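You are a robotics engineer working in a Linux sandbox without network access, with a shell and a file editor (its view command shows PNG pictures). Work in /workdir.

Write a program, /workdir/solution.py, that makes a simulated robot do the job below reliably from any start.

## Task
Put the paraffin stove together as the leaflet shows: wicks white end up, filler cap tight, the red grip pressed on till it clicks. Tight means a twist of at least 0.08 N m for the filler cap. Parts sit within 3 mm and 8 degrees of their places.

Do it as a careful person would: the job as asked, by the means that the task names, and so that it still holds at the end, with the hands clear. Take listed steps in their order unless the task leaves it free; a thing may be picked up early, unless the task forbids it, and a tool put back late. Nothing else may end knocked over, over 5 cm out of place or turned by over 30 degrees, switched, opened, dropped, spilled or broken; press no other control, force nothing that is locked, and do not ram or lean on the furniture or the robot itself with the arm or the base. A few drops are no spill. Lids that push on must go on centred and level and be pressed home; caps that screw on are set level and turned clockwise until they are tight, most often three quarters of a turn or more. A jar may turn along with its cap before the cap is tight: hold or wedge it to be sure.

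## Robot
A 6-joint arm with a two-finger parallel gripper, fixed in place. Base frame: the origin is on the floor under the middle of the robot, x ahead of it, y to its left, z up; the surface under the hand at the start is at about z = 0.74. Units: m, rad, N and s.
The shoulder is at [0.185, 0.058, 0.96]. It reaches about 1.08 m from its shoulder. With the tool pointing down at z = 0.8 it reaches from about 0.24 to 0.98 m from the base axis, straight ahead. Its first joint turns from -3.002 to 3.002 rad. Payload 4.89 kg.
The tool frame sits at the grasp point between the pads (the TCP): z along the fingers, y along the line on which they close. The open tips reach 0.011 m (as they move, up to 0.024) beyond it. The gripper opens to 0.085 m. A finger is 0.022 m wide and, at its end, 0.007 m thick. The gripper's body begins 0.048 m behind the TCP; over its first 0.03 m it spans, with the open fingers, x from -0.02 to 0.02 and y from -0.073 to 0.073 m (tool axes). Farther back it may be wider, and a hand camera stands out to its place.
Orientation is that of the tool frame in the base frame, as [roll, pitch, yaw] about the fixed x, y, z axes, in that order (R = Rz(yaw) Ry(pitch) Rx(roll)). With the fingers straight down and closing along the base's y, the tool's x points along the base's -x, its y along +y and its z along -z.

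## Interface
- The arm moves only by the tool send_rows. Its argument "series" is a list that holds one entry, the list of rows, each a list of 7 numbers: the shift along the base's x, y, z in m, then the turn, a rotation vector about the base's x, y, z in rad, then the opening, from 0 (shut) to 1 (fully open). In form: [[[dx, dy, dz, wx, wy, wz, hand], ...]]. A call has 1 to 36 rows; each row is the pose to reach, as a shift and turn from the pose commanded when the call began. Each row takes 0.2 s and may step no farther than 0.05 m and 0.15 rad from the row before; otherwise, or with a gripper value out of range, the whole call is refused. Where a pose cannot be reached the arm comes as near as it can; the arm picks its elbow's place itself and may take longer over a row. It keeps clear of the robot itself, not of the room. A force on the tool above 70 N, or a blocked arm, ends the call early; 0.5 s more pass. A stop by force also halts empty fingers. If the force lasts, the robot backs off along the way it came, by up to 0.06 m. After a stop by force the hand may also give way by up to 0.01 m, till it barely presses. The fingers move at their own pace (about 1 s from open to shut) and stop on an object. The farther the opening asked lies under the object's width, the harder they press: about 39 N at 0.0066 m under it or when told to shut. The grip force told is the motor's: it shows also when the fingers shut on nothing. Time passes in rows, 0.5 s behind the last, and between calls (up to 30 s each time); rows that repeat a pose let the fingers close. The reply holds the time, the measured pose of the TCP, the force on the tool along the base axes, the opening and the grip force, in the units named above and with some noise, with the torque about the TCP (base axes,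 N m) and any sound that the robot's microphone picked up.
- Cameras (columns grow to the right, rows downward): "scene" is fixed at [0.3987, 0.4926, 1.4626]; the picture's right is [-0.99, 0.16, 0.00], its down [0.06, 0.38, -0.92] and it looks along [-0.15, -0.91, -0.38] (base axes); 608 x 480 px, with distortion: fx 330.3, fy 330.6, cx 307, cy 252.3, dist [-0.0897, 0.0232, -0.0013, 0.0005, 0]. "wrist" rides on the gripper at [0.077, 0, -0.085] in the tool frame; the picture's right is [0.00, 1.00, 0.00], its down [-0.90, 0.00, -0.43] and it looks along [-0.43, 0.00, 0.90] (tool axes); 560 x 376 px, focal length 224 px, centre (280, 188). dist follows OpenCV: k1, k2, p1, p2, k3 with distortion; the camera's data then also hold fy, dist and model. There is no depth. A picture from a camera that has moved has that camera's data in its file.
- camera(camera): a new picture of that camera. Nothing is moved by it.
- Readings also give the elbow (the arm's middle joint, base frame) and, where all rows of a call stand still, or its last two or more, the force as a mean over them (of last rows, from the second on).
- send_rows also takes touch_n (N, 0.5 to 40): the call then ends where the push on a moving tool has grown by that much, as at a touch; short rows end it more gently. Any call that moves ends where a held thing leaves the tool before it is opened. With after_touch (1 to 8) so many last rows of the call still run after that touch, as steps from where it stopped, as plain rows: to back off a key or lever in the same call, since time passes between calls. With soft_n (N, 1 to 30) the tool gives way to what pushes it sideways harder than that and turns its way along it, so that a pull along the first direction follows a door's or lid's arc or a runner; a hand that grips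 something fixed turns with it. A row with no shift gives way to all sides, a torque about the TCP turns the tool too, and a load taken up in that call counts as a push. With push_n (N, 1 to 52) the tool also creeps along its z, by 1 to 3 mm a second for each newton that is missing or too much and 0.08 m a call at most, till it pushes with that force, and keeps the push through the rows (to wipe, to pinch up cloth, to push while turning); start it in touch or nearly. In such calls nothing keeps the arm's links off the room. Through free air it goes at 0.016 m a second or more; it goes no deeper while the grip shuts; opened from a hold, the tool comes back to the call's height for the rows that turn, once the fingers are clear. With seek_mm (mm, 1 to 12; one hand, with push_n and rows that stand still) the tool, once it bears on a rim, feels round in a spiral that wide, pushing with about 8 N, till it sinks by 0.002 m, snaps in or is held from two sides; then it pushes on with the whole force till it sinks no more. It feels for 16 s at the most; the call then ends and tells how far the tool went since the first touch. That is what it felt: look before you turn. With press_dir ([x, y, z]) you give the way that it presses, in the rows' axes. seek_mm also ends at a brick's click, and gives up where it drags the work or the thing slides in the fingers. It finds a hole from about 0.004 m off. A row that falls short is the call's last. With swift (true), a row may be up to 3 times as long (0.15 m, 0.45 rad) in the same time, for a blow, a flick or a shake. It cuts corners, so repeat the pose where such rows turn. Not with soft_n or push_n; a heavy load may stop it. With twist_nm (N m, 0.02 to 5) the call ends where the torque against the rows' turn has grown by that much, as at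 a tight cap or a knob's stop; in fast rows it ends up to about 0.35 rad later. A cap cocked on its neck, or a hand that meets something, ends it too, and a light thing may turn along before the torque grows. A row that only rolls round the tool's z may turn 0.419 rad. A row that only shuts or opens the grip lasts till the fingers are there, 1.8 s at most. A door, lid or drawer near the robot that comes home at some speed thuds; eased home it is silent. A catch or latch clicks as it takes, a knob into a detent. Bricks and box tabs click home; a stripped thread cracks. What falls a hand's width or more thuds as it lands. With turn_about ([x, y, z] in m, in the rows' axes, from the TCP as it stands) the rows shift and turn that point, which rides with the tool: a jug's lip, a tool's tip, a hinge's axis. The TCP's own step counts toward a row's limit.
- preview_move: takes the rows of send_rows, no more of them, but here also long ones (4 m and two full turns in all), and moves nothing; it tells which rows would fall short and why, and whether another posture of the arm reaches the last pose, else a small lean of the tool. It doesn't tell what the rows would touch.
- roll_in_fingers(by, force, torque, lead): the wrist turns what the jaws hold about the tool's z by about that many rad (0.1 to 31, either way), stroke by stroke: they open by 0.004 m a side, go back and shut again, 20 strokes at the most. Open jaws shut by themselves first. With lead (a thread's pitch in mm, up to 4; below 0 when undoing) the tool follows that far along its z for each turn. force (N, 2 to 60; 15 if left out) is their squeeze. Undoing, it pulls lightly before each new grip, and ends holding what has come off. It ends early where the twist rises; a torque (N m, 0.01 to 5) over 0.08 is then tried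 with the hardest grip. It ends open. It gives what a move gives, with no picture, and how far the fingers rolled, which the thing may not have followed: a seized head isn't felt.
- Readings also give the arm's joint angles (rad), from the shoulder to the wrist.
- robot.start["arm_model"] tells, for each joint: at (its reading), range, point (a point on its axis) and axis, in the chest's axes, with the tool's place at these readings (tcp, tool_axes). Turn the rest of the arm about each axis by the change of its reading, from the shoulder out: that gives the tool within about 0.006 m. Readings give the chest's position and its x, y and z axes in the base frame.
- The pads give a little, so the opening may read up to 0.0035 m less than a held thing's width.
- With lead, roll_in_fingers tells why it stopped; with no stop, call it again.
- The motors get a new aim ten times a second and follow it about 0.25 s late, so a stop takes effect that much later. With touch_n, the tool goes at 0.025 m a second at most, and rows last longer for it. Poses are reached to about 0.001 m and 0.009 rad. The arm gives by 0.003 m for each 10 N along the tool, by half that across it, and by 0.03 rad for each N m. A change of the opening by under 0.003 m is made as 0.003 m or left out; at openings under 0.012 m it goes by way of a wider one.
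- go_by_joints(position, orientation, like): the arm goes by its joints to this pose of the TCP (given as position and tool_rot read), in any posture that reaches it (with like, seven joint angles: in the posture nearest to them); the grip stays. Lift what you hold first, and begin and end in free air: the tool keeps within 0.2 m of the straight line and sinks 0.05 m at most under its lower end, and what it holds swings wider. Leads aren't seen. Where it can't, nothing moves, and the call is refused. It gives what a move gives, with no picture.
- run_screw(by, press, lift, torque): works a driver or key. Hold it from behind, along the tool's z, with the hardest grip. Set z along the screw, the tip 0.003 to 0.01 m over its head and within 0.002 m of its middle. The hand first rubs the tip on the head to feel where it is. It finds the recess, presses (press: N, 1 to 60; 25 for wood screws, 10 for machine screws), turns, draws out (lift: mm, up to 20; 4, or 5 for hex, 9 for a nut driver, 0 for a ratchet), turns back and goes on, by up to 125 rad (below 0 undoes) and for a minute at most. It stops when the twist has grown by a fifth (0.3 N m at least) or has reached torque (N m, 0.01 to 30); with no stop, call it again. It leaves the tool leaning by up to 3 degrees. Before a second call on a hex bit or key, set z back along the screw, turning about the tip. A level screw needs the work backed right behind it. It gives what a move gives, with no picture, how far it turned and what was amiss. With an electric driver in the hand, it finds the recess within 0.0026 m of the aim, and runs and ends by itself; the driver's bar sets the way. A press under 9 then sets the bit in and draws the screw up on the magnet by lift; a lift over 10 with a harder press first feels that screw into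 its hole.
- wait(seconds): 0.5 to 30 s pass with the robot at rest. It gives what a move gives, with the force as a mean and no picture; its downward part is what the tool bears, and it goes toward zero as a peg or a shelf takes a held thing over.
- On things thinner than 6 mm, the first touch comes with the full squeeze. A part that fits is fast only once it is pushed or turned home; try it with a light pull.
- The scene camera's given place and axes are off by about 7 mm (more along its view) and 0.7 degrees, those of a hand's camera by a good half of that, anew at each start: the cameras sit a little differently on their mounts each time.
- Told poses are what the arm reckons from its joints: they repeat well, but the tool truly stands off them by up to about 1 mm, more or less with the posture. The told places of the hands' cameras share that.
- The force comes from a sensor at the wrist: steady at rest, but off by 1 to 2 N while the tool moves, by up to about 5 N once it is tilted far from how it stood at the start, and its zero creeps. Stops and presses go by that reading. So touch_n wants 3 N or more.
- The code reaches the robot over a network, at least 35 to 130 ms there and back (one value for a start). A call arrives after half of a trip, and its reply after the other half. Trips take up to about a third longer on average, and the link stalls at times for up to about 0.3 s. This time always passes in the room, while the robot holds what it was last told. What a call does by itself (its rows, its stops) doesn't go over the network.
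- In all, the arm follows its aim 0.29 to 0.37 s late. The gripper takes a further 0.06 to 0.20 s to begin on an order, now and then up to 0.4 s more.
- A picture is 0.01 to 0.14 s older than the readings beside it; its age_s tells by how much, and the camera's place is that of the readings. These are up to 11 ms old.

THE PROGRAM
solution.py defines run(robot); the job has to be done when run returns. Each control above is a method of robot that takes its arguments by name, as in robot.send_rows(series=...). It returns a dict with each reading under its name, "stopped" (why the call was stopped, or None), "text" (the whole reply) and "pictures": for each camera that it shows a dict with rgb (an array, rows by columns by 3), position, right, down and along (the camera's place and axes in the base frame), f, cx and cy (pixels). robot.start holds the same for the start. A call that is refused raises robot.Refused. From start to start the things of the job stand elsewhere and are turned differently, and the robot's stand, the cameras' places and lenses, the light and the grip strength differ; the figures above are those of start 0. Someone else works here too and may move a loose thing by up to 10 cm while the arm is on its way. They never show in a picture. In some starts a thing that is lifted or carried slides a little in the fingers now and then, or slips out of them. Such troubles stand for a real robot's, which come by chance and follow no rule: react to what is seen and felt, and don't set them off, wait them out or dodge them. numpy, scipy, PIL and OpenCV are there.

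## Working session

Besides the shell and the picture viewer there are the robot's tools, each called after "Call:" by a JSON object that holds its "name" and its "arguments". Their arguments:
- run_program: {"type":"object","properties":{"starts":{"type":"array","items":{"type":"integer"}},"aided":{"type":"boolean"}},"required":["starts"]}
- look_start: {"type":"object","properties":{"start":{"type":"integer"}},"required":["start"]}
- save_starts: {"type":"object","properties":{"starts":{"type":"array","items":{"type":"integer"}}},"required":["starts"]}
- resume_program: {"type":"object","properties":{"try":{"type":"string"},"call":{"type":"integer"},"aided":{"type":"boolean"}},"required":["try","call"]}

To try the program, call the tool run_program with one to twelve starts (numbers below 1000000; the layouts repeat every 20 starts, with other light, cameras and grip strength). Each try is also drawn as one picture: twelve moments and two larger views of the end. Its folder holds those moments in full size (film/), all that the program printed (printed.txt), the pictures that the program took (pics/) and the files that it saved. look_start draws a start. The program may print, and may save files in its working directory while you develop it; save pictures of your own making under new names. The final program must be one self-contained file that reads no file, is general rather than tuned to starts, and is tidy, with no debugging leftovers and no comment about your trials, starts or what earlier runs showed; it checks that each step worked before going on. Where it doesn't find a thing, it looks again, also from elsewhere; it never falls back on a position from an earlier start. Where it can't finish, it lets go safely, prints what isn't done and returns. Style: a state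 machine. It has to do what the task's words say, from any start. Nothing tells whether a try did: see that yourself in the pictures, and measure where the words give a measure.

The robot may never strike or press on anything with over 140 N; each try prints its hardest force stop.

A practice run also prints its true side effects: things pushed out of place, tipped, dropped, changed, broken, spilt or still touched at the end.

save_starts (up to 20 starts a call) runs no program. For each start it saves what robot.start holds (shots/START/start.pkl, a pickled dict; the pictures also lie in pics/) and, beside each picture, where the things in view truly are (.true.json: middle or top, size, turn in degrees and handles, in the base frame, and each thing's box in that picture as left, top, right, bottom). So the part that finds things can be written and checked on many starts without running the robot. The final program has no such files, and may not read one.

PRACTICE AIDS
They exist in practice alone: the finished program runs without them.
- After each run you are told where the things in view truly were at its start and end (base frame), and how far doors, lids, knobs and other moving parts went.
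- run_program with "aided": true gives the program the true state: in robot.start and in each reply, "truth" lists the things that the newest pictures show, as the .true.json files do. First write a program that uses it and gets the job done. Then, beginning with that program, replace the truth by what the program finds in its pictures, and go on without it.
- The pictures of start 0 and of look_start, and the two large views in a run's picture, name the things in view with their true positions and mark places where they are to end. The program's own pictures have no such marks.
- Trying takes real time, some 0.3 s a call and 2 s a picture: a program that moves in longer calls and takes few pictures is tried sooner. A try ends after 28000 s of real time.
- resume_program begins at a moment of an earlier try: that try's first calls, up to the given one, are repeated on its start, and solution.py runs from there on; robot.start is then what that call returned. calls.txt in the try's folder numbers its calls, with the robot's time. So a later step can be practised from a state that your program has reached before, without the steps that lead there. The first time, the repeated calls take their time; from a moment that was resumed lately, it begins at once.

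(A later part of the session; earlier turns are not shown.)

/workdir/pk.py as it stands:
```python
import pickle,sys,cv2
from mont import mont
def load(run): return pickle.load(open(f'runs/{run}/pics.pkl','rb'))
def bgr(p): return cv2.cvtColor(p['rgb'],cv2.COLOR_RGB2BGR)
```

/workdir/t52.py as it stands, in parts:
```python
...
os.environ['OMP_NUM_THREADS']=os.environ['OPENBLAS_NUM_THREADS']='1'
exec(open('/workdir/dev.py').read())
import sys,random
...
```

Call:
{"name": "run_program", "arguments": {"starts": [92,93,94,95,96,97,98,99,100,101,102,103], "aided": false}}

```text
start 92: the program ran to its end; ended at 680 s after 317 calls; force stops 0; side effects: none; picture: runs/021_start92/film.png
truly, at the start (base frame, m): stove wick middle [0.818, -0.146, 0.77], turned -135.0 degrees; stove wick middle [0.797, -0.168, 0.77], turned -135.0 degrees; stove wick middle [0.776, -0.189, 0.77], turned -135.0 degrees; stove wick middle [0.754, -0.21, 0.77], turned -135.0 degrees; stove wick middle [0.794, -0.122, 0.77], turned -135.0 degrees; stove wick middle [0.773, -0.144, 0.77], turned -135.0 degrees; stove wick middle [0.752, -0.165, 0.77], turned -135.0 degrees; stove wick middle [0.73, -0.186, 0.77], turned -135.0 degrees; small pierced sleeve middle [0.448, -0.462, 0.777], turned 125.0 degrees; large pierced sleeve middle [0.37, -0.78, 0.78], turned -56.0 degrees; heat shield middle [0.599, -0.691, 0.789], turned -126.0 degrees; flame spreader middle [0.408, -0.587, 0.753], turned -153.0 degrees; stove post middle [0.922, -0.088, 0.816], turned -135.0 degrees; stove post middle [0.948, -0.113, 0.816], turned -135.0 degrees; stove post middle [0.973, -0.139, 0.816], turned -135.0 degrees; pot ring middle [0.95, -0.333, 0.75], turned -146.0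 degrees
truly, at the end (base frame, m): stove wick middle [0.714, -0.483, 0.824], turned -150.0 degrees; stove wick middle [0.714, -0.4, 0.824], turned 165.0 degrees; small pierced sleeve middle [0.696, -0.442, 0.867], turned 140.0 degrees; large pierced sleeve middle [0.697, -0.442, 0.87], turned -26.0 degrees; heat shield middle [0.697, -0.441, 0.879], turned -112.0 degrees; flame spreader middle [0.697, -0.442, 0.911], turned -123.0 degrees; stove post middle [0.597, -0.468, 0.871], turned -120.0 degrees; stove post middle [0.723, -0.342, 0.871], turned 135.0 degrees; pot ring middle [0.703, -0.449, 0.945], turned -135.0 degrees; filler cap middle [0.661, -0.574, 0.805], turned 133.0 degrees; lever grip middle [0.601, -0.346, 0.82], turned -159.0 degrees; stove tank middle [0.681, -0.439, 0.788], turned -135.0 degrees
The stove is put together.

start 93: the program ran to its end; ended at 807 s after 362 calls; force stops 0; side effects: none; picture: runs/021_start93/film.png
truly, at the start (base frame, m): stove wick middle [0.712, -0.253, 0.77], turned -135.0 degrees; stove wick middle [0.691, -0.274, 0.77], turned -135.0 degrees; stove wick middle [0.67, -0.295, 0.77], turned -135.0 degrees; stove wick middle [0.648, -0.316, 0.77], turned -135.0 degrees; stove wick middle [0.688, -0.229, 0.77], turned -135.0 degrees; stove wick middle [0.667, -0.25, 0.77], turned -135.0 degrees; stove wick middle [0.646, -0.271, 0.77], turned -135.0 degrees; stove wick middle [0.624, -0.292, 0.77], turned -135.0 degrees; small pierced sleeve middle [0.42, -0.645, 0.777], turned -142.0 degrees; large pierced sleeve middle [0.217, -0.846, 0.78], turned 24.0 degrees; heat shield middle [0.487, -0.81, 0.789], turned -132.0 degrees; flame spreader middle [0.272, -0.66, 0.753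], turned -121.0 degrees; stove post middle [0.816, -0.194, 0.816], turned -135.0 degrees; stove post middle [0.841, -0.219, 0.816], turned -135.0 degrees; stove post middle [0.867, -0.245, 0.816], turned -135.0 degrees; pot ring middle [0.814, -0.416, 0.75], turned -145.0 degrees
truly, at the end (base frame, m): stove wick middle [0.608, -0.507, 0.824], turned 150.0 degrees; small pierced sleeve middle [0.591, -0.549, 0.867], turned -126.0 degrees; large pierced sleeve middle [0.591, -0.549, 0.87], turned 69.0 degrees; heat shield middle [0.591, -0.549, 0.879], turned -115.0 degrees; flame spreader middle [0.591, -0.549, 0.911], turned -91.0 degrees; stove post middle [0.491, -0.575, 0.871], turned -105.0 degrees; stove post middle [0.618, -0.449, 0.871], turned 135.0 degrees; pot ring middle [0.598, -0.557, 0.945], turned -135.0 degrees; filler cap middle [0.555, -0.681, 0.805], turned 75.0 degrees; lever grip middle [0.495, -0.453, 0.82], turned 90.0 degrees; stove tank middle [0.575, -0.546, 0.788], turned -135.0 degrees
carry: stopped in row 6: the held thing left the tool; the commanded pose is now the measured one
The stove is put together.

start 94: the program ran to its end; ended at 680 s after 317 calls; force stops 0; side effects: none; picture: runs/021_start94/film.png
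truly, at the start (base frame, m): stove wick middle [0.641, -0.252, 0.77], turned -135.0 degrees; stove wick middle [0.62, -0.274, 0.77], turned -135.0 degrees; stove wick middle [0.599, -0.295, 0.77], turned -135.0 degrees; stove wick middle [0.578, -0.316, 0.77], turned -135.0 degrees; stove wick middle [0.617, -0.228, 0.77], turned -135.0 degrees; stove wick middle [0.596, -0.25, 0.77], turned -135.0 degrees; stove wick middle [0.575, -0.271, 0.77], turned -135.0 degrees; stove wick middle [0.554, -0.292, 0.77], turned -135.0 degrees; small pierced sleeve middle [0.319, -0.612, 0.777], turned -141.0 degrees; large pierced sleeve middle [0.253, -0.947, 0.78], turned 58.0 degrees; heat shield middle [0.409, -0.817, 0.789], turned -136.0 degrees; flame spreader middle [0.207, -0.679, 0.753], turned -123.0 degrees; stove post middle [0.745, -0.194, 0.816], turned -135.0 degrees; stove post middle [0.771, -0.219, 0.816], turned -135.0 degrees; stove post middle [0.796, -0.245, 0.816], turned -135.0 degrees; pot ring middle [0.796, -0.452, 0.75], turned 133.0 degrees
truly, at the end (base frame, m): stove wick middle [0.478, -0.531, 0.824], turned 165.0 degrees; stove wick middle [0.537, -0.507, 0.824], turned 150.0 degrees; small pierced sleeve middle [0.52, -0.548, 0.867], turned -126.0 degrees; large pierced sleeve middle [0.519, -0.548, 0.87], turned 44.0 degrees; heat shield middle [0.52, -0.548, 0.879], turned -122.0 degrees; flame spreader middle [0.519, -0.547, 0.911], turned -93.0 degrees; stove post middle [0.421, -0.575, 0.871], turned -105.0 degrees; stove post middle [0.547, -0.449, 0.871], turned 135.0 degrees; pot ring middle [0.509, -0.551, 0.945], turned 105.0 degrees; filler cap middle [0.485, -0.68, 0.805], turned -155.0 degrees; lever grip middle [0.424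, -0.453, 0.82], turned -136.0 degrees; stove tank middle [0.504, -0.545, 0.788], turned -135.0 degrees
The stove is put together.

start 95: the program ran to its end; ended at 799 s after 350 calls; force stops 0; side effects: none; picture: runs/021_start95/film.png
truly, at the start (base frame, m): stove wick middle [0.712, -0.111, 0.77], turned -135.0 degrees; stove wick middle [0.691, -0.132, 0.77], turned -135.0 degrees; stove wick middle [0.67, -0.154, 0.77], turned -135.0 degrees; stove wick middle [0.648, -0.175, 0.77], turned -135.0 degrees; stove wick middle [0.688, -0.087, 0.77], turned -135.0 degrees; stove wick middle [0.667, -0.108, 0.77], turned -135.0 degrees; stove wick middle [0.646, -0.13, 0.77], turned -135.0 degrees; stove wick middle [0.624, -0.151, 0.77], turned -135.0 degrees; small pierced sleeve middle [0.439, -0.548, 0.777], turned 117.0 degrees; large pierced sleeve middle [0.295, -0.763, 0.78], turned -87.0 degrees; heat shield middle [0.535, -0.72, 0.789], turned -139.0 degrees; flame spreader middle [0.245, -0.593, 0.753], turned 116.0 degrees; stove post middle [0.816, -0.052, 0.816], turned -135.0 degrees; stove post middle [0.841, -0.078, 0.816], turned -135.0 degrees; stove post middle [0.867, -0.103, 0.816], turned -135.0 degrees; pot ring middle [0.787, -0.251, 0.75], turned -130.0 degrees
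truly, at the end (base frame, m): stove wick middle [0.607, -0.365, 0.824], turned 165.0 degrees; small pierced sleeve middle [0.591, -0.407, 0.867], turned 147.0 degrees; large pierced sleeve middle [0.591, -0.407, 0.87], turned -42.0 degrees; heat shield middle [0.59, -0.407, 0.879], turned -124.0 degrees; flame spreader middle [0.591, -0.407, 0.911], turned 161.0 degrees; stove post middle [0.491, -0.433, 0.871], turned -121.0 degrees; stove post middle [0.617, -0.308, 0.871], turned 135.0 degrees; pot ring middle [0.598, -0.414, 0.945], turned -135.0 degrees; filler cap middle [0.555, -0.539, 0.805], turned 148.0 degrees; lever grip middle [0.495, -0.312, 0.82], turned 6.0 degrees; stove tank middle [0.575, -0.404, 0.788], turned -135.0 degrees
lift: the wick has left the fingers
The stove is put together.

start 96: the program ran to its end; ended at 670 s after 305 calls; force stops 0; side effects: none; picture: runs/021_start96/film.png
truly, at the start (base frame, m): stove wick middle [0.747, -0.147, 0.77], turned -135.0 degrees; stove wick middle [0.726, -0.168, 0.77], turned -135.0 degrees; stove wick middle [0.705, -0.189, 0.77], turned -135.0 degrees; stove wick middle [0.684, -0.21, 0.77], turned -135.0 degrees; stove wick middle [0.723, -0.122, 0.77], turned -135.0 degrees; stove wick middle [0.702, -0.144, 0.77], turned -135.0 degrees; stove wick middle [0.681, -0.165, 0.77], turned -135.0 degrees; stove wick middle [0.66, -0.186, 0.77], turned -135.0 degrees; small pierced sleeve middle [0.454, -0.546, 0.777], turned -133.0 degrees; large pierced sleeve middle [0.316, -0.775, 0.78], turned -136.0 degrees; heat shield middle [0.527, -0.74, 0.789], turned -47.0 degrees; flame spreader middle [0.383, -0.632, 0.753], turned -142.0 degrees; stove post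 middle [0.851, -0.088, 0.816], turned -135.0 degrees; stove post middle [0.877, -0.113, 0.816], turned -135.0 degrees; stove post middle [0.902, -0.139, 0.816], turned -135.0 degrees; pot ring middle [0.875, -0.326, 0.75], turned 148.0 degrees
truly, at the end (base frame, m): stove wick middle [0.643, -0.401, 0.824], turned 165.0 degrees; small pierced sleeve middle [0.626, -0.443, 0.867], turned -119.0 degrees; large pierced sleeve middle [0.626, -0.443, 0.87], turned -91.0 degrees; heat shield middle [0.625, -0.442, 0.879], turned -16.0 degrees; flame spreader middle [0.626, -0.442, 0.911], turned -127.0 degrees; stove post middle [0.526, -0.469, 0.871], turned -120.0 degrees; stove post middle [0.652, -0.343, 0.871], turned 132.0 degrees; stove post middle [0.699, -0.515, 0.871], turned -165.0 degrees; pot ring middle [0.616, -0.444, 0.945], turned 105.0 degrees; filler cap middle [0.59, -0.575, 0.805], turned 176.0 degrees; lever grip middle [0.53, -0.347, 0.82], turned 134.0 degrees; stove tank middle [0.61, -0.439, 0.788], turned -135.0 degrees
The stove is put together.

start 97: the program ran to its end; ended at 673 s after 301 calls; force stops 0; side effects: none; picture: runs/021_start97/film.png
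truly, at the start (base frame, m): stove wick middle [0.606, -0.217, 0.77], turned -135.0 degrees; stove wick middle [0.585, -0.238, 0.77], turned -135.0 degrees; stove wick middle [0.564, -0.26, 0.77], turned -135.0 degrees; stove wick middle [0.542, -0.281, 0.77], turned -135.0 degrees; stove wick middle [0.582, -0.193, 0.77], turned -135.0 degrees; stove wick middle [0.561, -0.214, 0.77], turned -135.0 degrees; stove wick middle [0.54, -0.235, 0.77], turned -135.0 degrees; stove wick middle [0.518, -0.257, 0.77], turned -135.0 degrees; small pierced sleeve middle [0.27, -0.587, 0.777], turned -147.0 degrees; large pierced sleeve middle [0.241, -0.929, 0.78], turned -11.0 degrees; heat shield middle [0.386, -0.777, 0.789], turned -123.0 degrees; flame spreader middle [0.146, -0.671, 0.753], turned -144.0 degrees; stove post middle [0.71, -0.158, 0.816], turned -135.0 degrees; stove post middle [0.735, -0.184, 0.816], turned -135.0 degrees; stove post middle [0.761, -0.209, 0.816], turned -135.0 degrees; pot ring middle [0.739, -0.39, 0.75], turned 132.0 degrees
truly, at the end (base frame, m): stove wick middle [0.502, -0.554, 0.824], turned -165.0 degrees; stove wick middle [0.443, -0.496, 0.824], turned 165.0 degrees; stove wick middle [0.502, -0.472, 0.824], turned 150.0 degrees; stove wick middle [0.526, -0.53, 0.824], turned 150.0 degrees; small pierced sleeve middle [0.485, -0.513, 0.867], turned -118.0 degrees; large pierced sleeve middle [0.485, -0.513, 0.87], turned -27.0 degrees; heat shield middle [0.484, -0.513, 0.879], turned -109.0 degrees; flame spreader middle [0.485, -0.513, 0.911], turned -99.0 degrees; stove post middle [0.385, -0.54, 0.871], turned -105.0 degrees; stove post middle [0.511, -0.413, 0.871], turned 135.0 degrees; stove post middle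 [0.558, -0.585, 0.871], turned -165.0 degrees; pot ring middle [0.475, -0.516, 0.945], turned 105.0 degrees; filler cap middle [0.449, -0.645, 0.805], turned -163.0 degrees; lever grip middle [0.389, -0.418, 0.82], turned -164.0 degrees; stove tank middle [0.469, -0.51, 0.788], turned -135.0 degrees
the heat shield is not where it was
The stove is put together.

start 98: the program ran to its end; ended at 667 s after 322 calls; force stops 0; side effects: none; picture: runs/021_start98/film.png
truly, at the start (base frame, m): stove wick middle [0.747, -0.217, 0.77], turned -135.0 degrees; stove wick middle [0.726, -0.238, 0.77], turned -135.0 degrees; stove wick middle [0.705, -0.26, 0.77], turned -135.0 degrees; stove wick middle [0.684, -0.281, 0.77], turned -135.0 degrees; stove wick middle [0.723, -0.193, 0.77], turned -135.0 degrees; stove wick middle [0.702, -0.214, 0.77], turned -135.0 degrees; stove wick middle [0.681, -0.235, 0.77], turned -135.0 degrees; stove wick middle [0.66, -0.257, 0.77], turned -135.0 degrees; small pierced sleeve middle [0.498, -0.665, 0.777], turned -32.0 degrees; large pierced sleeve middle [0.218, -0.775, 0.78], turned -165.0 degrees; heat shield middle [0.469, -0.872, 0.789], turned 123.0 degrees; flame spreader middle [0.364, -0.699, 0.753], turned 96.0 degrees; stove post middle [0.851, -0.158, 0.816], turned -135.0 degrees; stove post middle [0.877, -0.184, 0.816], turned -135.0 degrees; stove post middle [0.902, -0.209, 0.816], turned -135.0 degrees; pot ring middle [0.91, -0.424, 0.75], turned 143.0 degrees
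truly, at the end (base frame, m): stove wick middle [0.643, -0.471, 0.824], turned 150.0 degrees; small pierced sleeve middle [0.626, -0.513, 0.867], turned -17.0 degrees; large pierced sleeve middle [0.626, -0.513, 0.87], turned -120.0 degrees; heat shield middle [0.626, -0.512, 0.879], turned -172.0 degrees; flame spreader middle [0.626, -0.513, 0.911], turned 125.0 degrees; stove post middle [0.526, -0.539, 0.871], turned -105.0 degrees; stove post middle [0.653, -0.413, 0.871], turned 132.0 degrees; pot ring middle [0.615, -0.514, 0.945], turned 105.0 degrees; filler cap middle [0.59, -0.645, 0.805], turned -81.0 degrees; lever grip middle [0.531, -0.417, 0.82], turned -10.0 degrees; stove tank middle [0.61, -0.509, 0.788], turned -135.0 degrees
The stove is put together.

start 99: the program ran to its end; ended at 675 s after 301 calls; force stops 0; side effects: none; picture: runs/021_start99/film.png
truly, at the start (base frame, m): stove wick middle [0.641, -0.253, 0.77], turned -135.0 degrees; stove wick middle [0.62, -0.274, 0.77], turned -135.0 degrees; stove wick middle [0.599, -0.295, 0.77], turned -135.0 degrees; stove wick middle [0.578, -0.316, 0.77], turned -135.0 degrees; stove wick middle [0.617, -0.229, 0.77], turned -135.0 degrees; stove wick middle [0.596, -0.25, 0.77], turned -135.0 degrees; stove wick middle [0.575, -0.271, 0.77], turned -135.0 degrees; stove wick middle [0.554, -0.292, 0.77], turned -135.0 degrees; small pierced sleeve middle [0.379, -0.686, 0.777], turned -45.0 degrees; large pierced sleeve middle [0.17, -0.813, 0.78], turned 127.0 degrees; heat shield middle [0.407, -0.892, 0.789], turned 132.0 degrees; flame spreader middle [0.272, -0.653, 0.753], turned -153.0 degrees; stove post middle [0.745, -0.194, 0.816], turned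 -135.0 degrees; stove post middle [0.771, -0.219, 0.816], turned -135.0 degrees; stove post middle [0.796, -0.245, 0.816], turned -135.0 degrees; pot ring middle [0.727, -0.405, 0.75], turned -133.0 degrees
truly, at the end (base frame, m): stove wick middle [0.537, -0.507, 0.824], turned 150.0 degrees; small pierced sleeve middle [0.52, -0.548, 0.867], turned -30.0 degrees; large pierced sleeve middle [0.52, -0.549, 0.87], turned 158.0 degrees; heat shield middle [0.52, -0.548, 0.879], turned -168.0 degrees; flame spreader middle [0.52, -0.548, 0.911], turned -123.0 degrees; stove post middle [0.42, -0.575, 0.871], turned -105.0 degrees; stove post middle [0.546, -0.449, 0.871], turned 135.0 degrees; pot ring middle [0.527, -0.555, 0.945], turned -135.0 degrees; filler cap middle [0.484, -0.68, 0.805], turned -19.0 degrees; lever grip middle [0.424, -0.453, 0.82], turned -31.0 degrees; stove tank middle [0.504, -0.545, 0.788], turned -135.0 degrees
The stove is put together.

start 100: the program ran to its end; ended at 789 s after 351 calls; force stops 0; side effects: none; picture: runs/021_start100/film.png
truly, at the start (base frame, m): stove wick middle [0.641, -0.182, 0.77], turned -135.0 degrees; stove wick middle [0.62, -0.203, 0.77], turned -135.0 degrees; stove wick middle [0.599, -0.224, 0.77], turned -135.0 degrees; stove wick middle [0.578, -0.245, 0.77], turned -135.0 degrees; stove wick middle [0.617, -0.158, 0.77], turned -135.0 degrees; stove wick middle [0.596, -0.179, 0.77], turned -135.0 degrees; stove wick middle [0.575, -0.2, 0.77], turned -135.0 degrees; stove wick middle [0.554, -0.221, 0.77], turned -135.0 degrees; small pierced sleeve middle [0.319, -0.607, 0.777], turned -149.0 degrees; large pierced sleeve middle [0.229, -0.849,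 0.78], turned -41.0 degrees; heat shield middle [0.425, -0.765, 0.789], turned -137.0 degrees; flame spreader middle [0.149, -0.75, 0.753], turned 137.0 degrees; stove post middle [0.745, -0.123, 0.816], turned -135.0 degrees; stove post middle [0.771, -0.148, 0.816], turned -135.0 degrees; stove post middle [0.796, -0.174, 0.816], turned -135.0 degrees; pot ring middle [0.762, -0.353, 0.75], turned -124.0 degrees
truly, at the end (base frame, m): stove wick middle [0.537, -0.519, 0.824], turned -165.0 degrees; stove wick middle [0.478, -0.46, 0.824], turned 165.0 degrees; stove wick middle [0.537, -0.436, 0.824], turned 150.0 degrees; stove wick middle [0.562, -0.494, 0.824], turned 150.0 degrees; small pierced sleeve middle [0.52, -0.478, 0.867], turned -135.0 degrees; large pierced sleeve middle [0.521, -0.478, 0.87], turned -10.0 degrees; heat shield middle [0.521, -0.477, 0.879], turned -122.0 degrees; flame spreader middle [0.52, -0.477, 0.911], turned -178.0 degrees; stove post middle [0.421, -0.504, 0.871], turned -109.0 degrees; stove post middle [0.547, -0.378, 0.871], turned 135.0 degrees; stove post middle [0.593, -0.55, 0.871], turned -165.0 degrees; pot ring middle [0.51, -0.481, 0.945], turned 105.0 degrees; filler cap middle [0.485, -0.61, 0.805], turned 77.0 degrees; lever grip middle [0.424, -0.382, 0.82], turned -101.0 degrees; stove tank middle [0.505, -0.474, 0.788], turned -135.0 degrees
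carry: stopped in row 5: the held thing left the tool; the commanded pose is now the measured one
The stove is put together.

start 101: the program ran to its end; ended at 810 s after 353 calls; force stops 0; side effects: none; picture: runs/021_start101/film.png
truly, at the start (base frame, m): stove wick middle [0.606, -0.217, 0.77], turned -135.0 degrees; stove wick middle [0.585, -0.238, 0.77], turned -135.0 degrees; stove wick middle [0.564, -0.26, 0.77], turned -135.0 degrees; stove wick middle [0.542, -0.281, 0.77], turned -135.0 degrees; stove wick middle [0.582, -0.193, 0.77], turned -135.0 degrees; stove wick middle [0.561, -0.214, 0.77], turned -135.0 degrees; stove wick middle [0.54, -0.235, 0.77], turned -135.0 degrees; stove wick middle [0.518, -0.257, 0.77], turned -135.0 degrees; small pierced sleeve middle [0.306, -0.639, 0.777], turned -137.0 degrees; large pierced sleeve middle [0.235, -0.88, 0.78], turned 33.0 degrees; heat shield middle [0.387, -0.769, 0.789], turned -140.0 degrees; flame spreader middle [0.181, -0.713, 0.753], turned 12.0 degrees; stove post middle [0.71, -0.158, 0.816], turned -135.0 degrees; stove post middle [0.735, -0.184, 0.816], turned -135.0 degrees; stove post middle [0.761, -0.209, 0.816], turned -135.0 degrees; pot ring middle [0.68, -0.346, 0.75], turned 138.0 degrees
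truly, at the end (base frame, m): stove wick middle [0.502, -0.472, 0.824], turned 150.0 degrees; small pierced sleeve middle [0.484, -0.513, 0.867], turned -106.0 degrees; large pierced sleeve middle [0.484, -0.513, 0.87], turned 63.0 degrees; heat shield middle [0.484, -0.513, 0.879], turned -125.0 degrees; flame spreader middle [0.484, -0.513, 0.911], turned 42.0 degrees; stove post middle [0.385, -0.539, 0.871], turned -105.0 degrees; stove post middle [0.511, -0.413, 0.871], turned 135.0 degrees; pot ring middle [0.474, -0.516, 0.945], turned 105.0 degrees; filler cap middle [0.448, -0.645, 0.805], turned 31.0 degrees; lever grip middle [0.389, -0.417, 0.82], turned 27.0 degrees; stove tank middle [0.469, -0.51, 0.788], turned -135.0 degrees; stove leaflet middle [0.733, -0.633, 0.873], turned -133.0 degrees
carry: stopped in row 5: the held thing left the tool; the commanded pose is now the measured one
The stove is put together.

start 102: the program ran to its end; ended at 700 s after 320 calls; force stops 0; side effects: none; picture: runs/021_start102/film.png
truly, at the start (base frame, m): stove wick middle [0.677, -0.146, 0.77], turned -135.0 degrees; stove wick middle [0.655, -0.168, 0.77], turned -135.0 degrees; stove wick middle [0.634, -0.189, 0.77], turned -135.0 degrees; stove wick middle [0.613, -0.21, 0.77], turned -135.0 degrees; stove wick middle [0.653, -0.122, 0.77], turned -135.0 degrees; stove wick middle [0.631, -0.144, 0.77], turned -135.0 degrees; stove wick middle [0.61, -0.165, 0.77], turned -135.0 degrees; stove wick middle [0.589, -0.186, 0.77], turned -135.0 degrees; small pierced sleeve middle [0.341, -0.528, 0.777], turned -132.0 degrees; large pierced sleeve middle [0.182, -0.78, 0.78], turned 96.0 degrees; heat shield middle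 [0.461, -0.743, 0.789], turned -132.0 degrees; flame spreader middle [0.314, -0.656, 0.753], turned 123.0 degrees; stove post middle [0.781, -0.088, 0.816], turned -135.0 degrees; stove post middle [0.806, -0.113, 0.816], turned -135.0 degrees; stove post middle [0.832, -0.139, 0.816], turned -135.0 degrees; pot ring middle [0.811, -0.344, 0.75], turned -130.0 degrees
truly, at the end (base frame, m): stove wick middle [0.572, -0.401, 0.824], turned 150.0 degrees; small pierced sleeve middle [0.556, -0.443, 0.867], turned -118.0 degrees; large pierced sleeve middle [0.555, -0.442, 0.87], turned 141.0 degrees; heat shield middle [0.556, -0.442, 0.879], turned -117.0 degrees; flame spreader middle [0.556, -0.442, 0.911], turned 153.0 degrees; stove post middle [0.456, -0.468, 0.871], turned -120.0 degrees; stove post middle [0.582, -0.343, 0.871], turned 131.0 degrees; stove post middle [0.628, -0.515, 0.871], turned -165.0 degrees; pot ring middle [0.562, -0.449, 0.945], turned -135.0 degrees; filler cap middle [0.52, -0.574, 0.805], turned -51.0 degrees; lever grip middle [0.46, -0.347, 0.82], turned -99.0 degrees; stove tank middle [0.54, -0.439, 0.788], turned -135.0 degrees
The stove is put together.

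start 103: the program ran to its end; ended at 839 s after 348 calls; force stops 0; side effects: none; picture: runs/021_start103/film.png
truly, at the start (base frame, m): stove wick middle [0.747, -0.076, 0.77], turned -135.0 degrees; stove wick middle [0.726, -0.097, 0.77], turned -135.0 degrees; stove wick middle [0.705, -0.118, 0.77], turned -135.0 degrees; stove wick middle [0.684, -0.139, 0.77], turned -135.0 degrees; stove wick middle [0.723, -0.052, 0.77], turned -135.0 degrees; stove wick middle [0.702, -0.073, 0.77], turned -135.0 degrees; stove wick middle [0.681, -0.094, 0.77], turned -135.0 degrees; stove wick middle [0.66, -0.115, 0.77], turned -135.0 degrees; small pierced sleeve middle [0.411, -0.475, 0.777], turned -126.0 degrees; large pierced sleeve middle [0.29, -0.73, 0.78], turned -100.0 degrees; heat shield middle [0.484, -0.611, 0.789], turned 47.0 degrees; flame spreader middle [0.289, -0.503, 0.753], turned 46.0 degrees; stove post middle [0.851, -0.017, 0.816], turned -135.0 degrees; stove post middle [0.877, -0.043, 0.816], turned -135.0 degrees; stove post middle [0.902, -0.068, 0.816], turned -135.0 degrees; pot ring middle [0.874, -0.233, 0.75], turned -142.0 degrees
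truly, at the end (base frame, m): stove wick middle [0.643, -0.33, 0.824], turned 165.0 degrees; small pierced sleeve middle [0.626, -0.372, 0.867], turned -96.0 degrees; large pierced sleeve middle [0.626, -0.372, 0.87], turned -71.0 degrees; heat shield middle [0.626, -0.372, 0.879], turned 62.0 degrees; flame spreader middle [0.626, -0.371, 0.911], turned 75.0 degrees; stove post middle [0.526, -0.398, 0.871], turned -120.0 degrees; stove post middle [0.653, -0.272, 0.871], turned 135.0 degrees; stove post middle [0.699, -0.444, 0.871], turned -165.0 degrees; pot ring middle [0.633, -0.379, 0.945], turned -135.0 degrees; filler cap middle [0.591, -0.504, 0.805], turned -26.0 degrees; lever grip middle [0.53, -0.276, 0.82], turned -146.0 degrees; stove tank middle [0.61, -0.369, 0.788], turned -135.0 degrees
carry: stopped in row 9: the held thing left the tool; the commanded pose is now the measured one
The stove is put together.
```

```bash
cd /workdir && ls runs/021_start93/pics | sed -n '1,6p'; cat runs/021_start93/pics/$(ls runs/021_start93/pics | grep wrist.json | sed -n 12p) | head -c 600; cat > fin.py <<'E'
import sys,glob,json,cv2,numpy as np
A=[];B=[]
for d in sorted(glob.glob('runs/%s_*'%sys.argv[1]),key=lambda d:int(d.split('start')[1])):
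    fs=sorted(glob.glob(d+'/pics/*_wrist.png'),key=lambda f:int(f.split('/')[-1].split('_')[0]))
    P=np.array([json.load(open(f[:-3]+'json'))['position'] for f in fs]);Z=np.array([json.load(open(f[:-3]+'json'))['along'] for f in fs])
    T=P+Z*((.84-P[:,2])/Z[:,2])[:,None];c=T[-2:].mean(0)
    near=np.hypot(*(T[:,:2]-c[:2]).T)
    # the last low picture over the stove before a sleeve hides the plate
    low=[k for k in range(12,len(fs)) if P[k,2]<1.0 and P[k,2]>.955 and near[k]<.12]
    rack=[k for k in range(12,len(fs)) if P[k,2]<.96 and (T[k,:2]-c[:2])@[.707,.707]>.17 and k<len(fs)-14]
    k=rack[-1]+3
    def crop(f,s):
        im=cv2.imread(f);im=cv2.resize(im[:330,100:460],(320,293),interpolation=cv2.INTER_AREA);cv2.putText(im,s,(4,18),0,.6,(0,0,255),2);return im
    A.append(crop(fs[k],d.split('start')[1]));B.append(crop(fs[-1],d.split('start')[1]))
for n,X in (('a',A),('b',B)):
    X+=[X[0]*0]*(-len(X)%4);cv2.imwrite('v/%s.png'%n,np.vstack([np.hstack(X[i:i+4]) for i in range(0,len(X),4)]))
E
python3 fin.py 021
```

```text
000_scene.json
000_scene.png
000_wrist.json
000_wrist.png
001_scene.json
001_scene.png
{"position": [0.4517, -0.3266, 0.8976], "right": [0.7102, 0.704, -0.0025], "down": [0.6373, -0.6413, 0.4273], "along": [0.2992, -0.305, -0.9041], "f": 224.2, "cx": 280.0, "cy": 188.0, "age_s": 0.025}
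```

View /workdir/v/a.png

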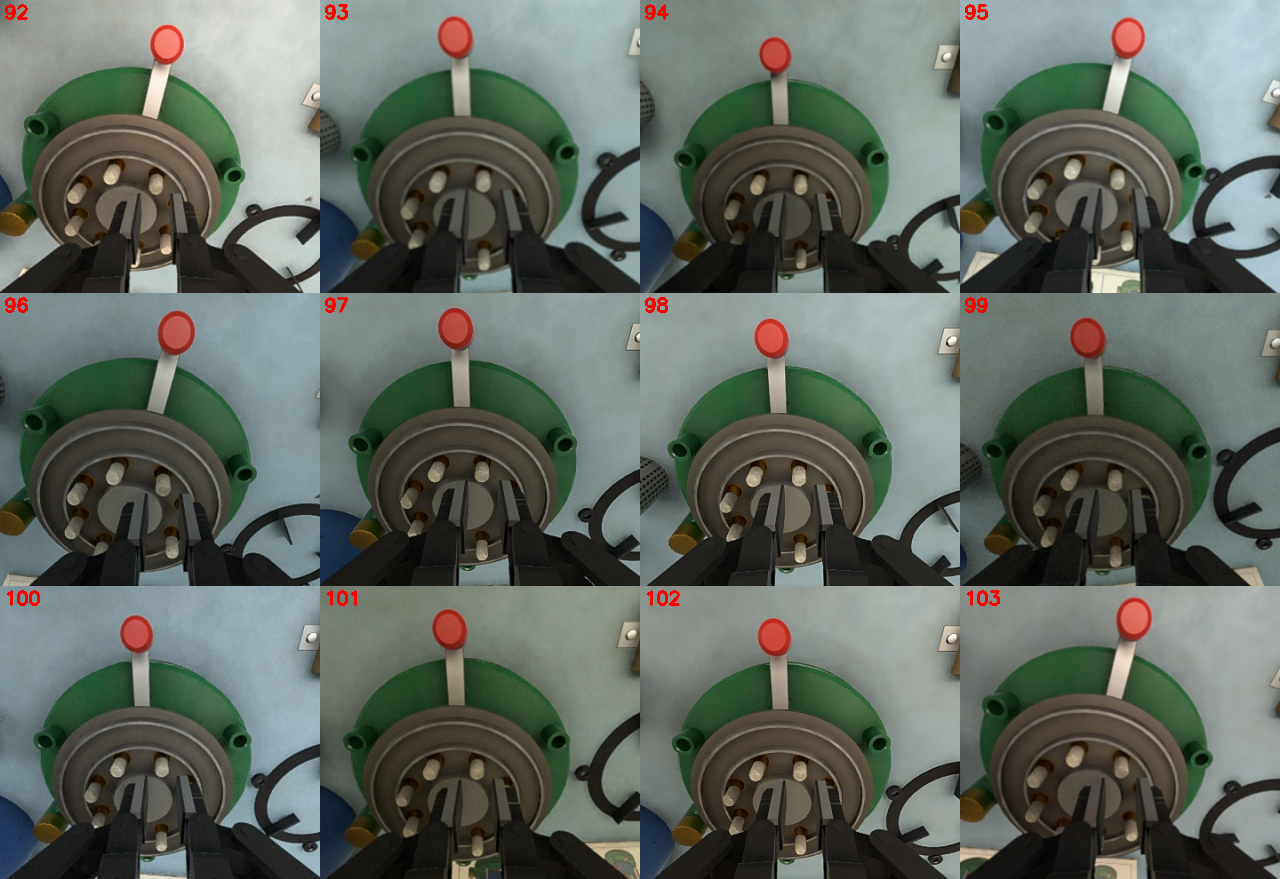

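View /workdir/v/b.png

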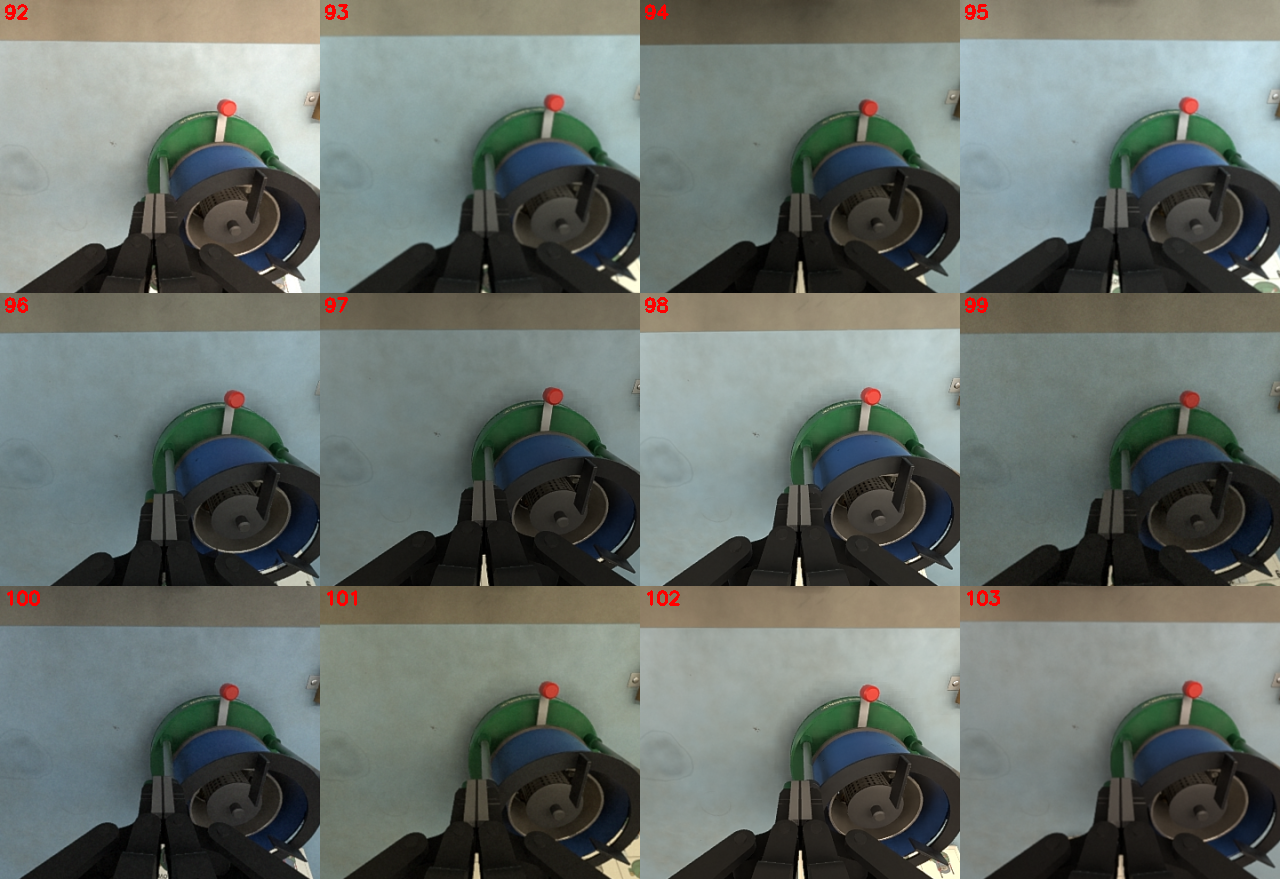

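```bash
cd /workdir && cat > fin2.py <<'E'
exec(open('/workdir/dev.py').read())
import sys
A=[];B=[]
for d in sorted(glob.glob('runs/%s_*'%sys.argv[1]),key=lambda d:int(d.split('start')[1])):
    fs=sorted(glob.glob(d+'/pics/*_wrist.png'),key=lambda f:int(f.split('/')[-1].split('_')[0]));J=[json.load(open(f[:-3]+'json')) for f in fs]
    P=np.array([j['position'] for j in J]);Z=np.array([j['along'] for j in J]);s=d.split('start')[1]
    T=P+Z*((.84-P[:,2])/Z[:,2])[:,None];c=T[-2:].mean(0)
    rack=[k for k in range(12,len(fs)) if P[k,2]<.96 and (T[k,:2]-c[:2])@[.707,.707]>.17 and k<len(fs)-14]
    def crop(f):
        im=cv2.imread(f);im=cv2.resize(im[40:376,110:450],(250,247),interpolation=cv2.INTER_AREA);cv2.putText(im,s,(4,18),0,.6,(0,0,255),2);return im
    low=[k for k in range(rack[-1]+4,len(fs))]
    A+= [crop(fs[rack[-1]+1])]
    if 'left the' in open(d+'/printed.txt').read():
        k=next(k for k in range(8,len(fs)) if P[k,2]>1.06 and P[k+1,2]>1.06 and P[k+2,2]>1.06 and P[k+3,2]>1.06 and P[k+4,2]>1.06 and abs(P[k:k+5,2]-P[k,2]).max()<.02)
        print(s,k,len(fs));B.append(crop(fs[k-1]))
B+=[A[0]*0]*(6-len(B));X=A+B
cv2.imwrite('v/a.png',np.vstack([np.hstack(X[i:i+6]) for i in range(0,len(X),6)]))
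E
python3 fin2.py 021
```

```text
93 58 89
95 26 88
100 22 88
101 26 88
103 30 87
```

View /workdir/v/a.png

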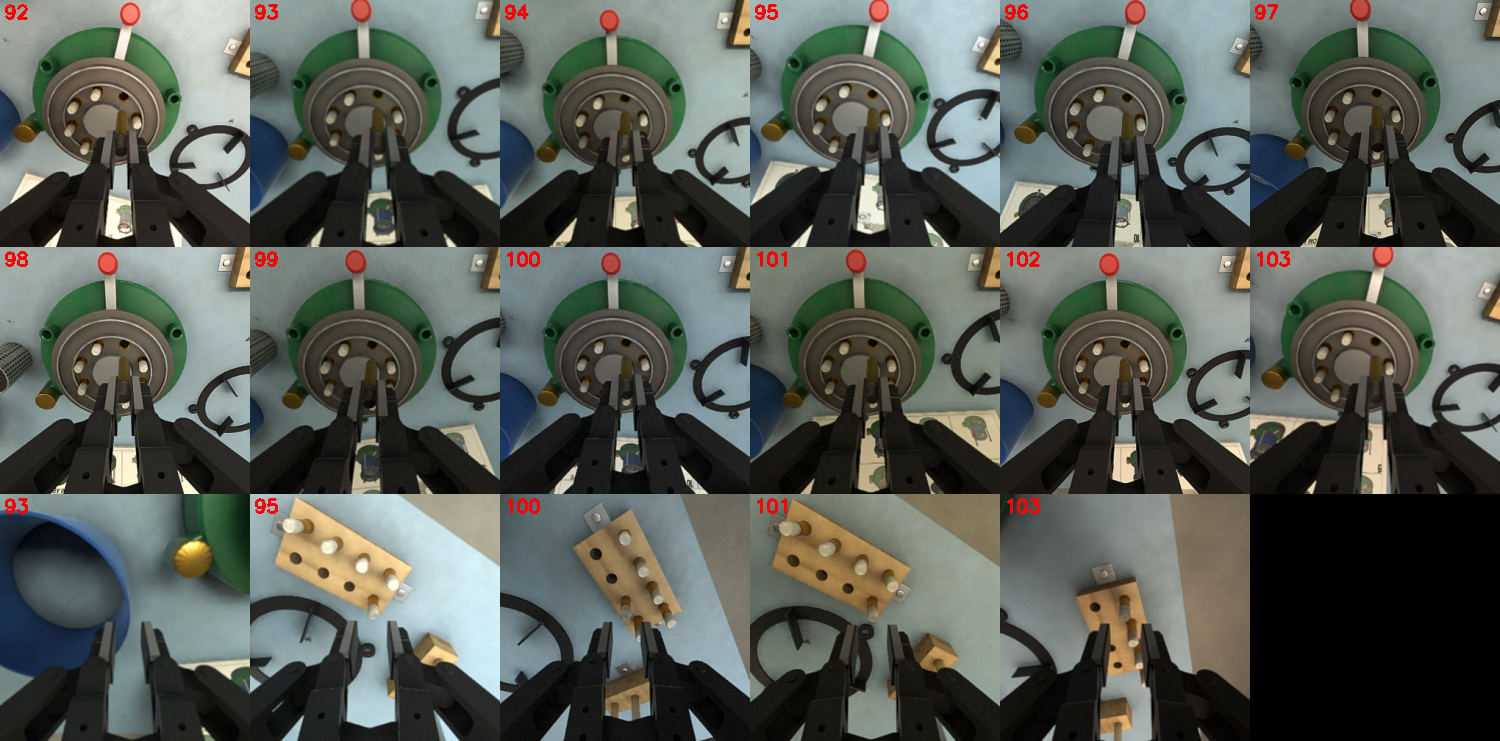

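```bash
cd /workdir && cat > fin3.py <<'E'
import sys,glob,json,cv2,numpy as np
X=[]
for s in sys.argv[2].split(','):
    d='runs/%s_start%s'%(sys.argv[1],s)
    fs=sorted(glob.glob(d+'/pics/*_wrist.png'),key=lambda f:int(f.split('/')[-1].split('_')[0]));J=[json.load(open(f[:-3]+'json')) for f in fs]
    P=np.array([j['position'] for j in J]);Z=np.array([j['along'] for j in J])
    T=P+Z*((.84-P[:,2])/Z[:,2])[:,None];c=T[-2:].mean(0)
    rack=[k for k in range(12,len(fs)) if P[k,2]<.96 and (T[k,:2]-c[:2])@[.707,.707]>.17 and k<len(fs)-14]
    for k in (rack[-3]+3,rack[-2]+3):
        im=cv2.resize(cv2.imread(fs[k])[70:290,160:400],(300,275),interpolation=cv2.INTER_CUBIC);cv2.putText(im,s,(4,18),0,.6,(0,0,255),2);X.append(im)
X+=[X[0]*0]*(-len(X)%4);cv2.imwrite('v/a.png',np.vstack([np.hstack(X[i:i+4]) for i in range(0,len(X),4)]))
E
python3 fin3.py 021 95,100,101,103
```

```text
(no output)
```

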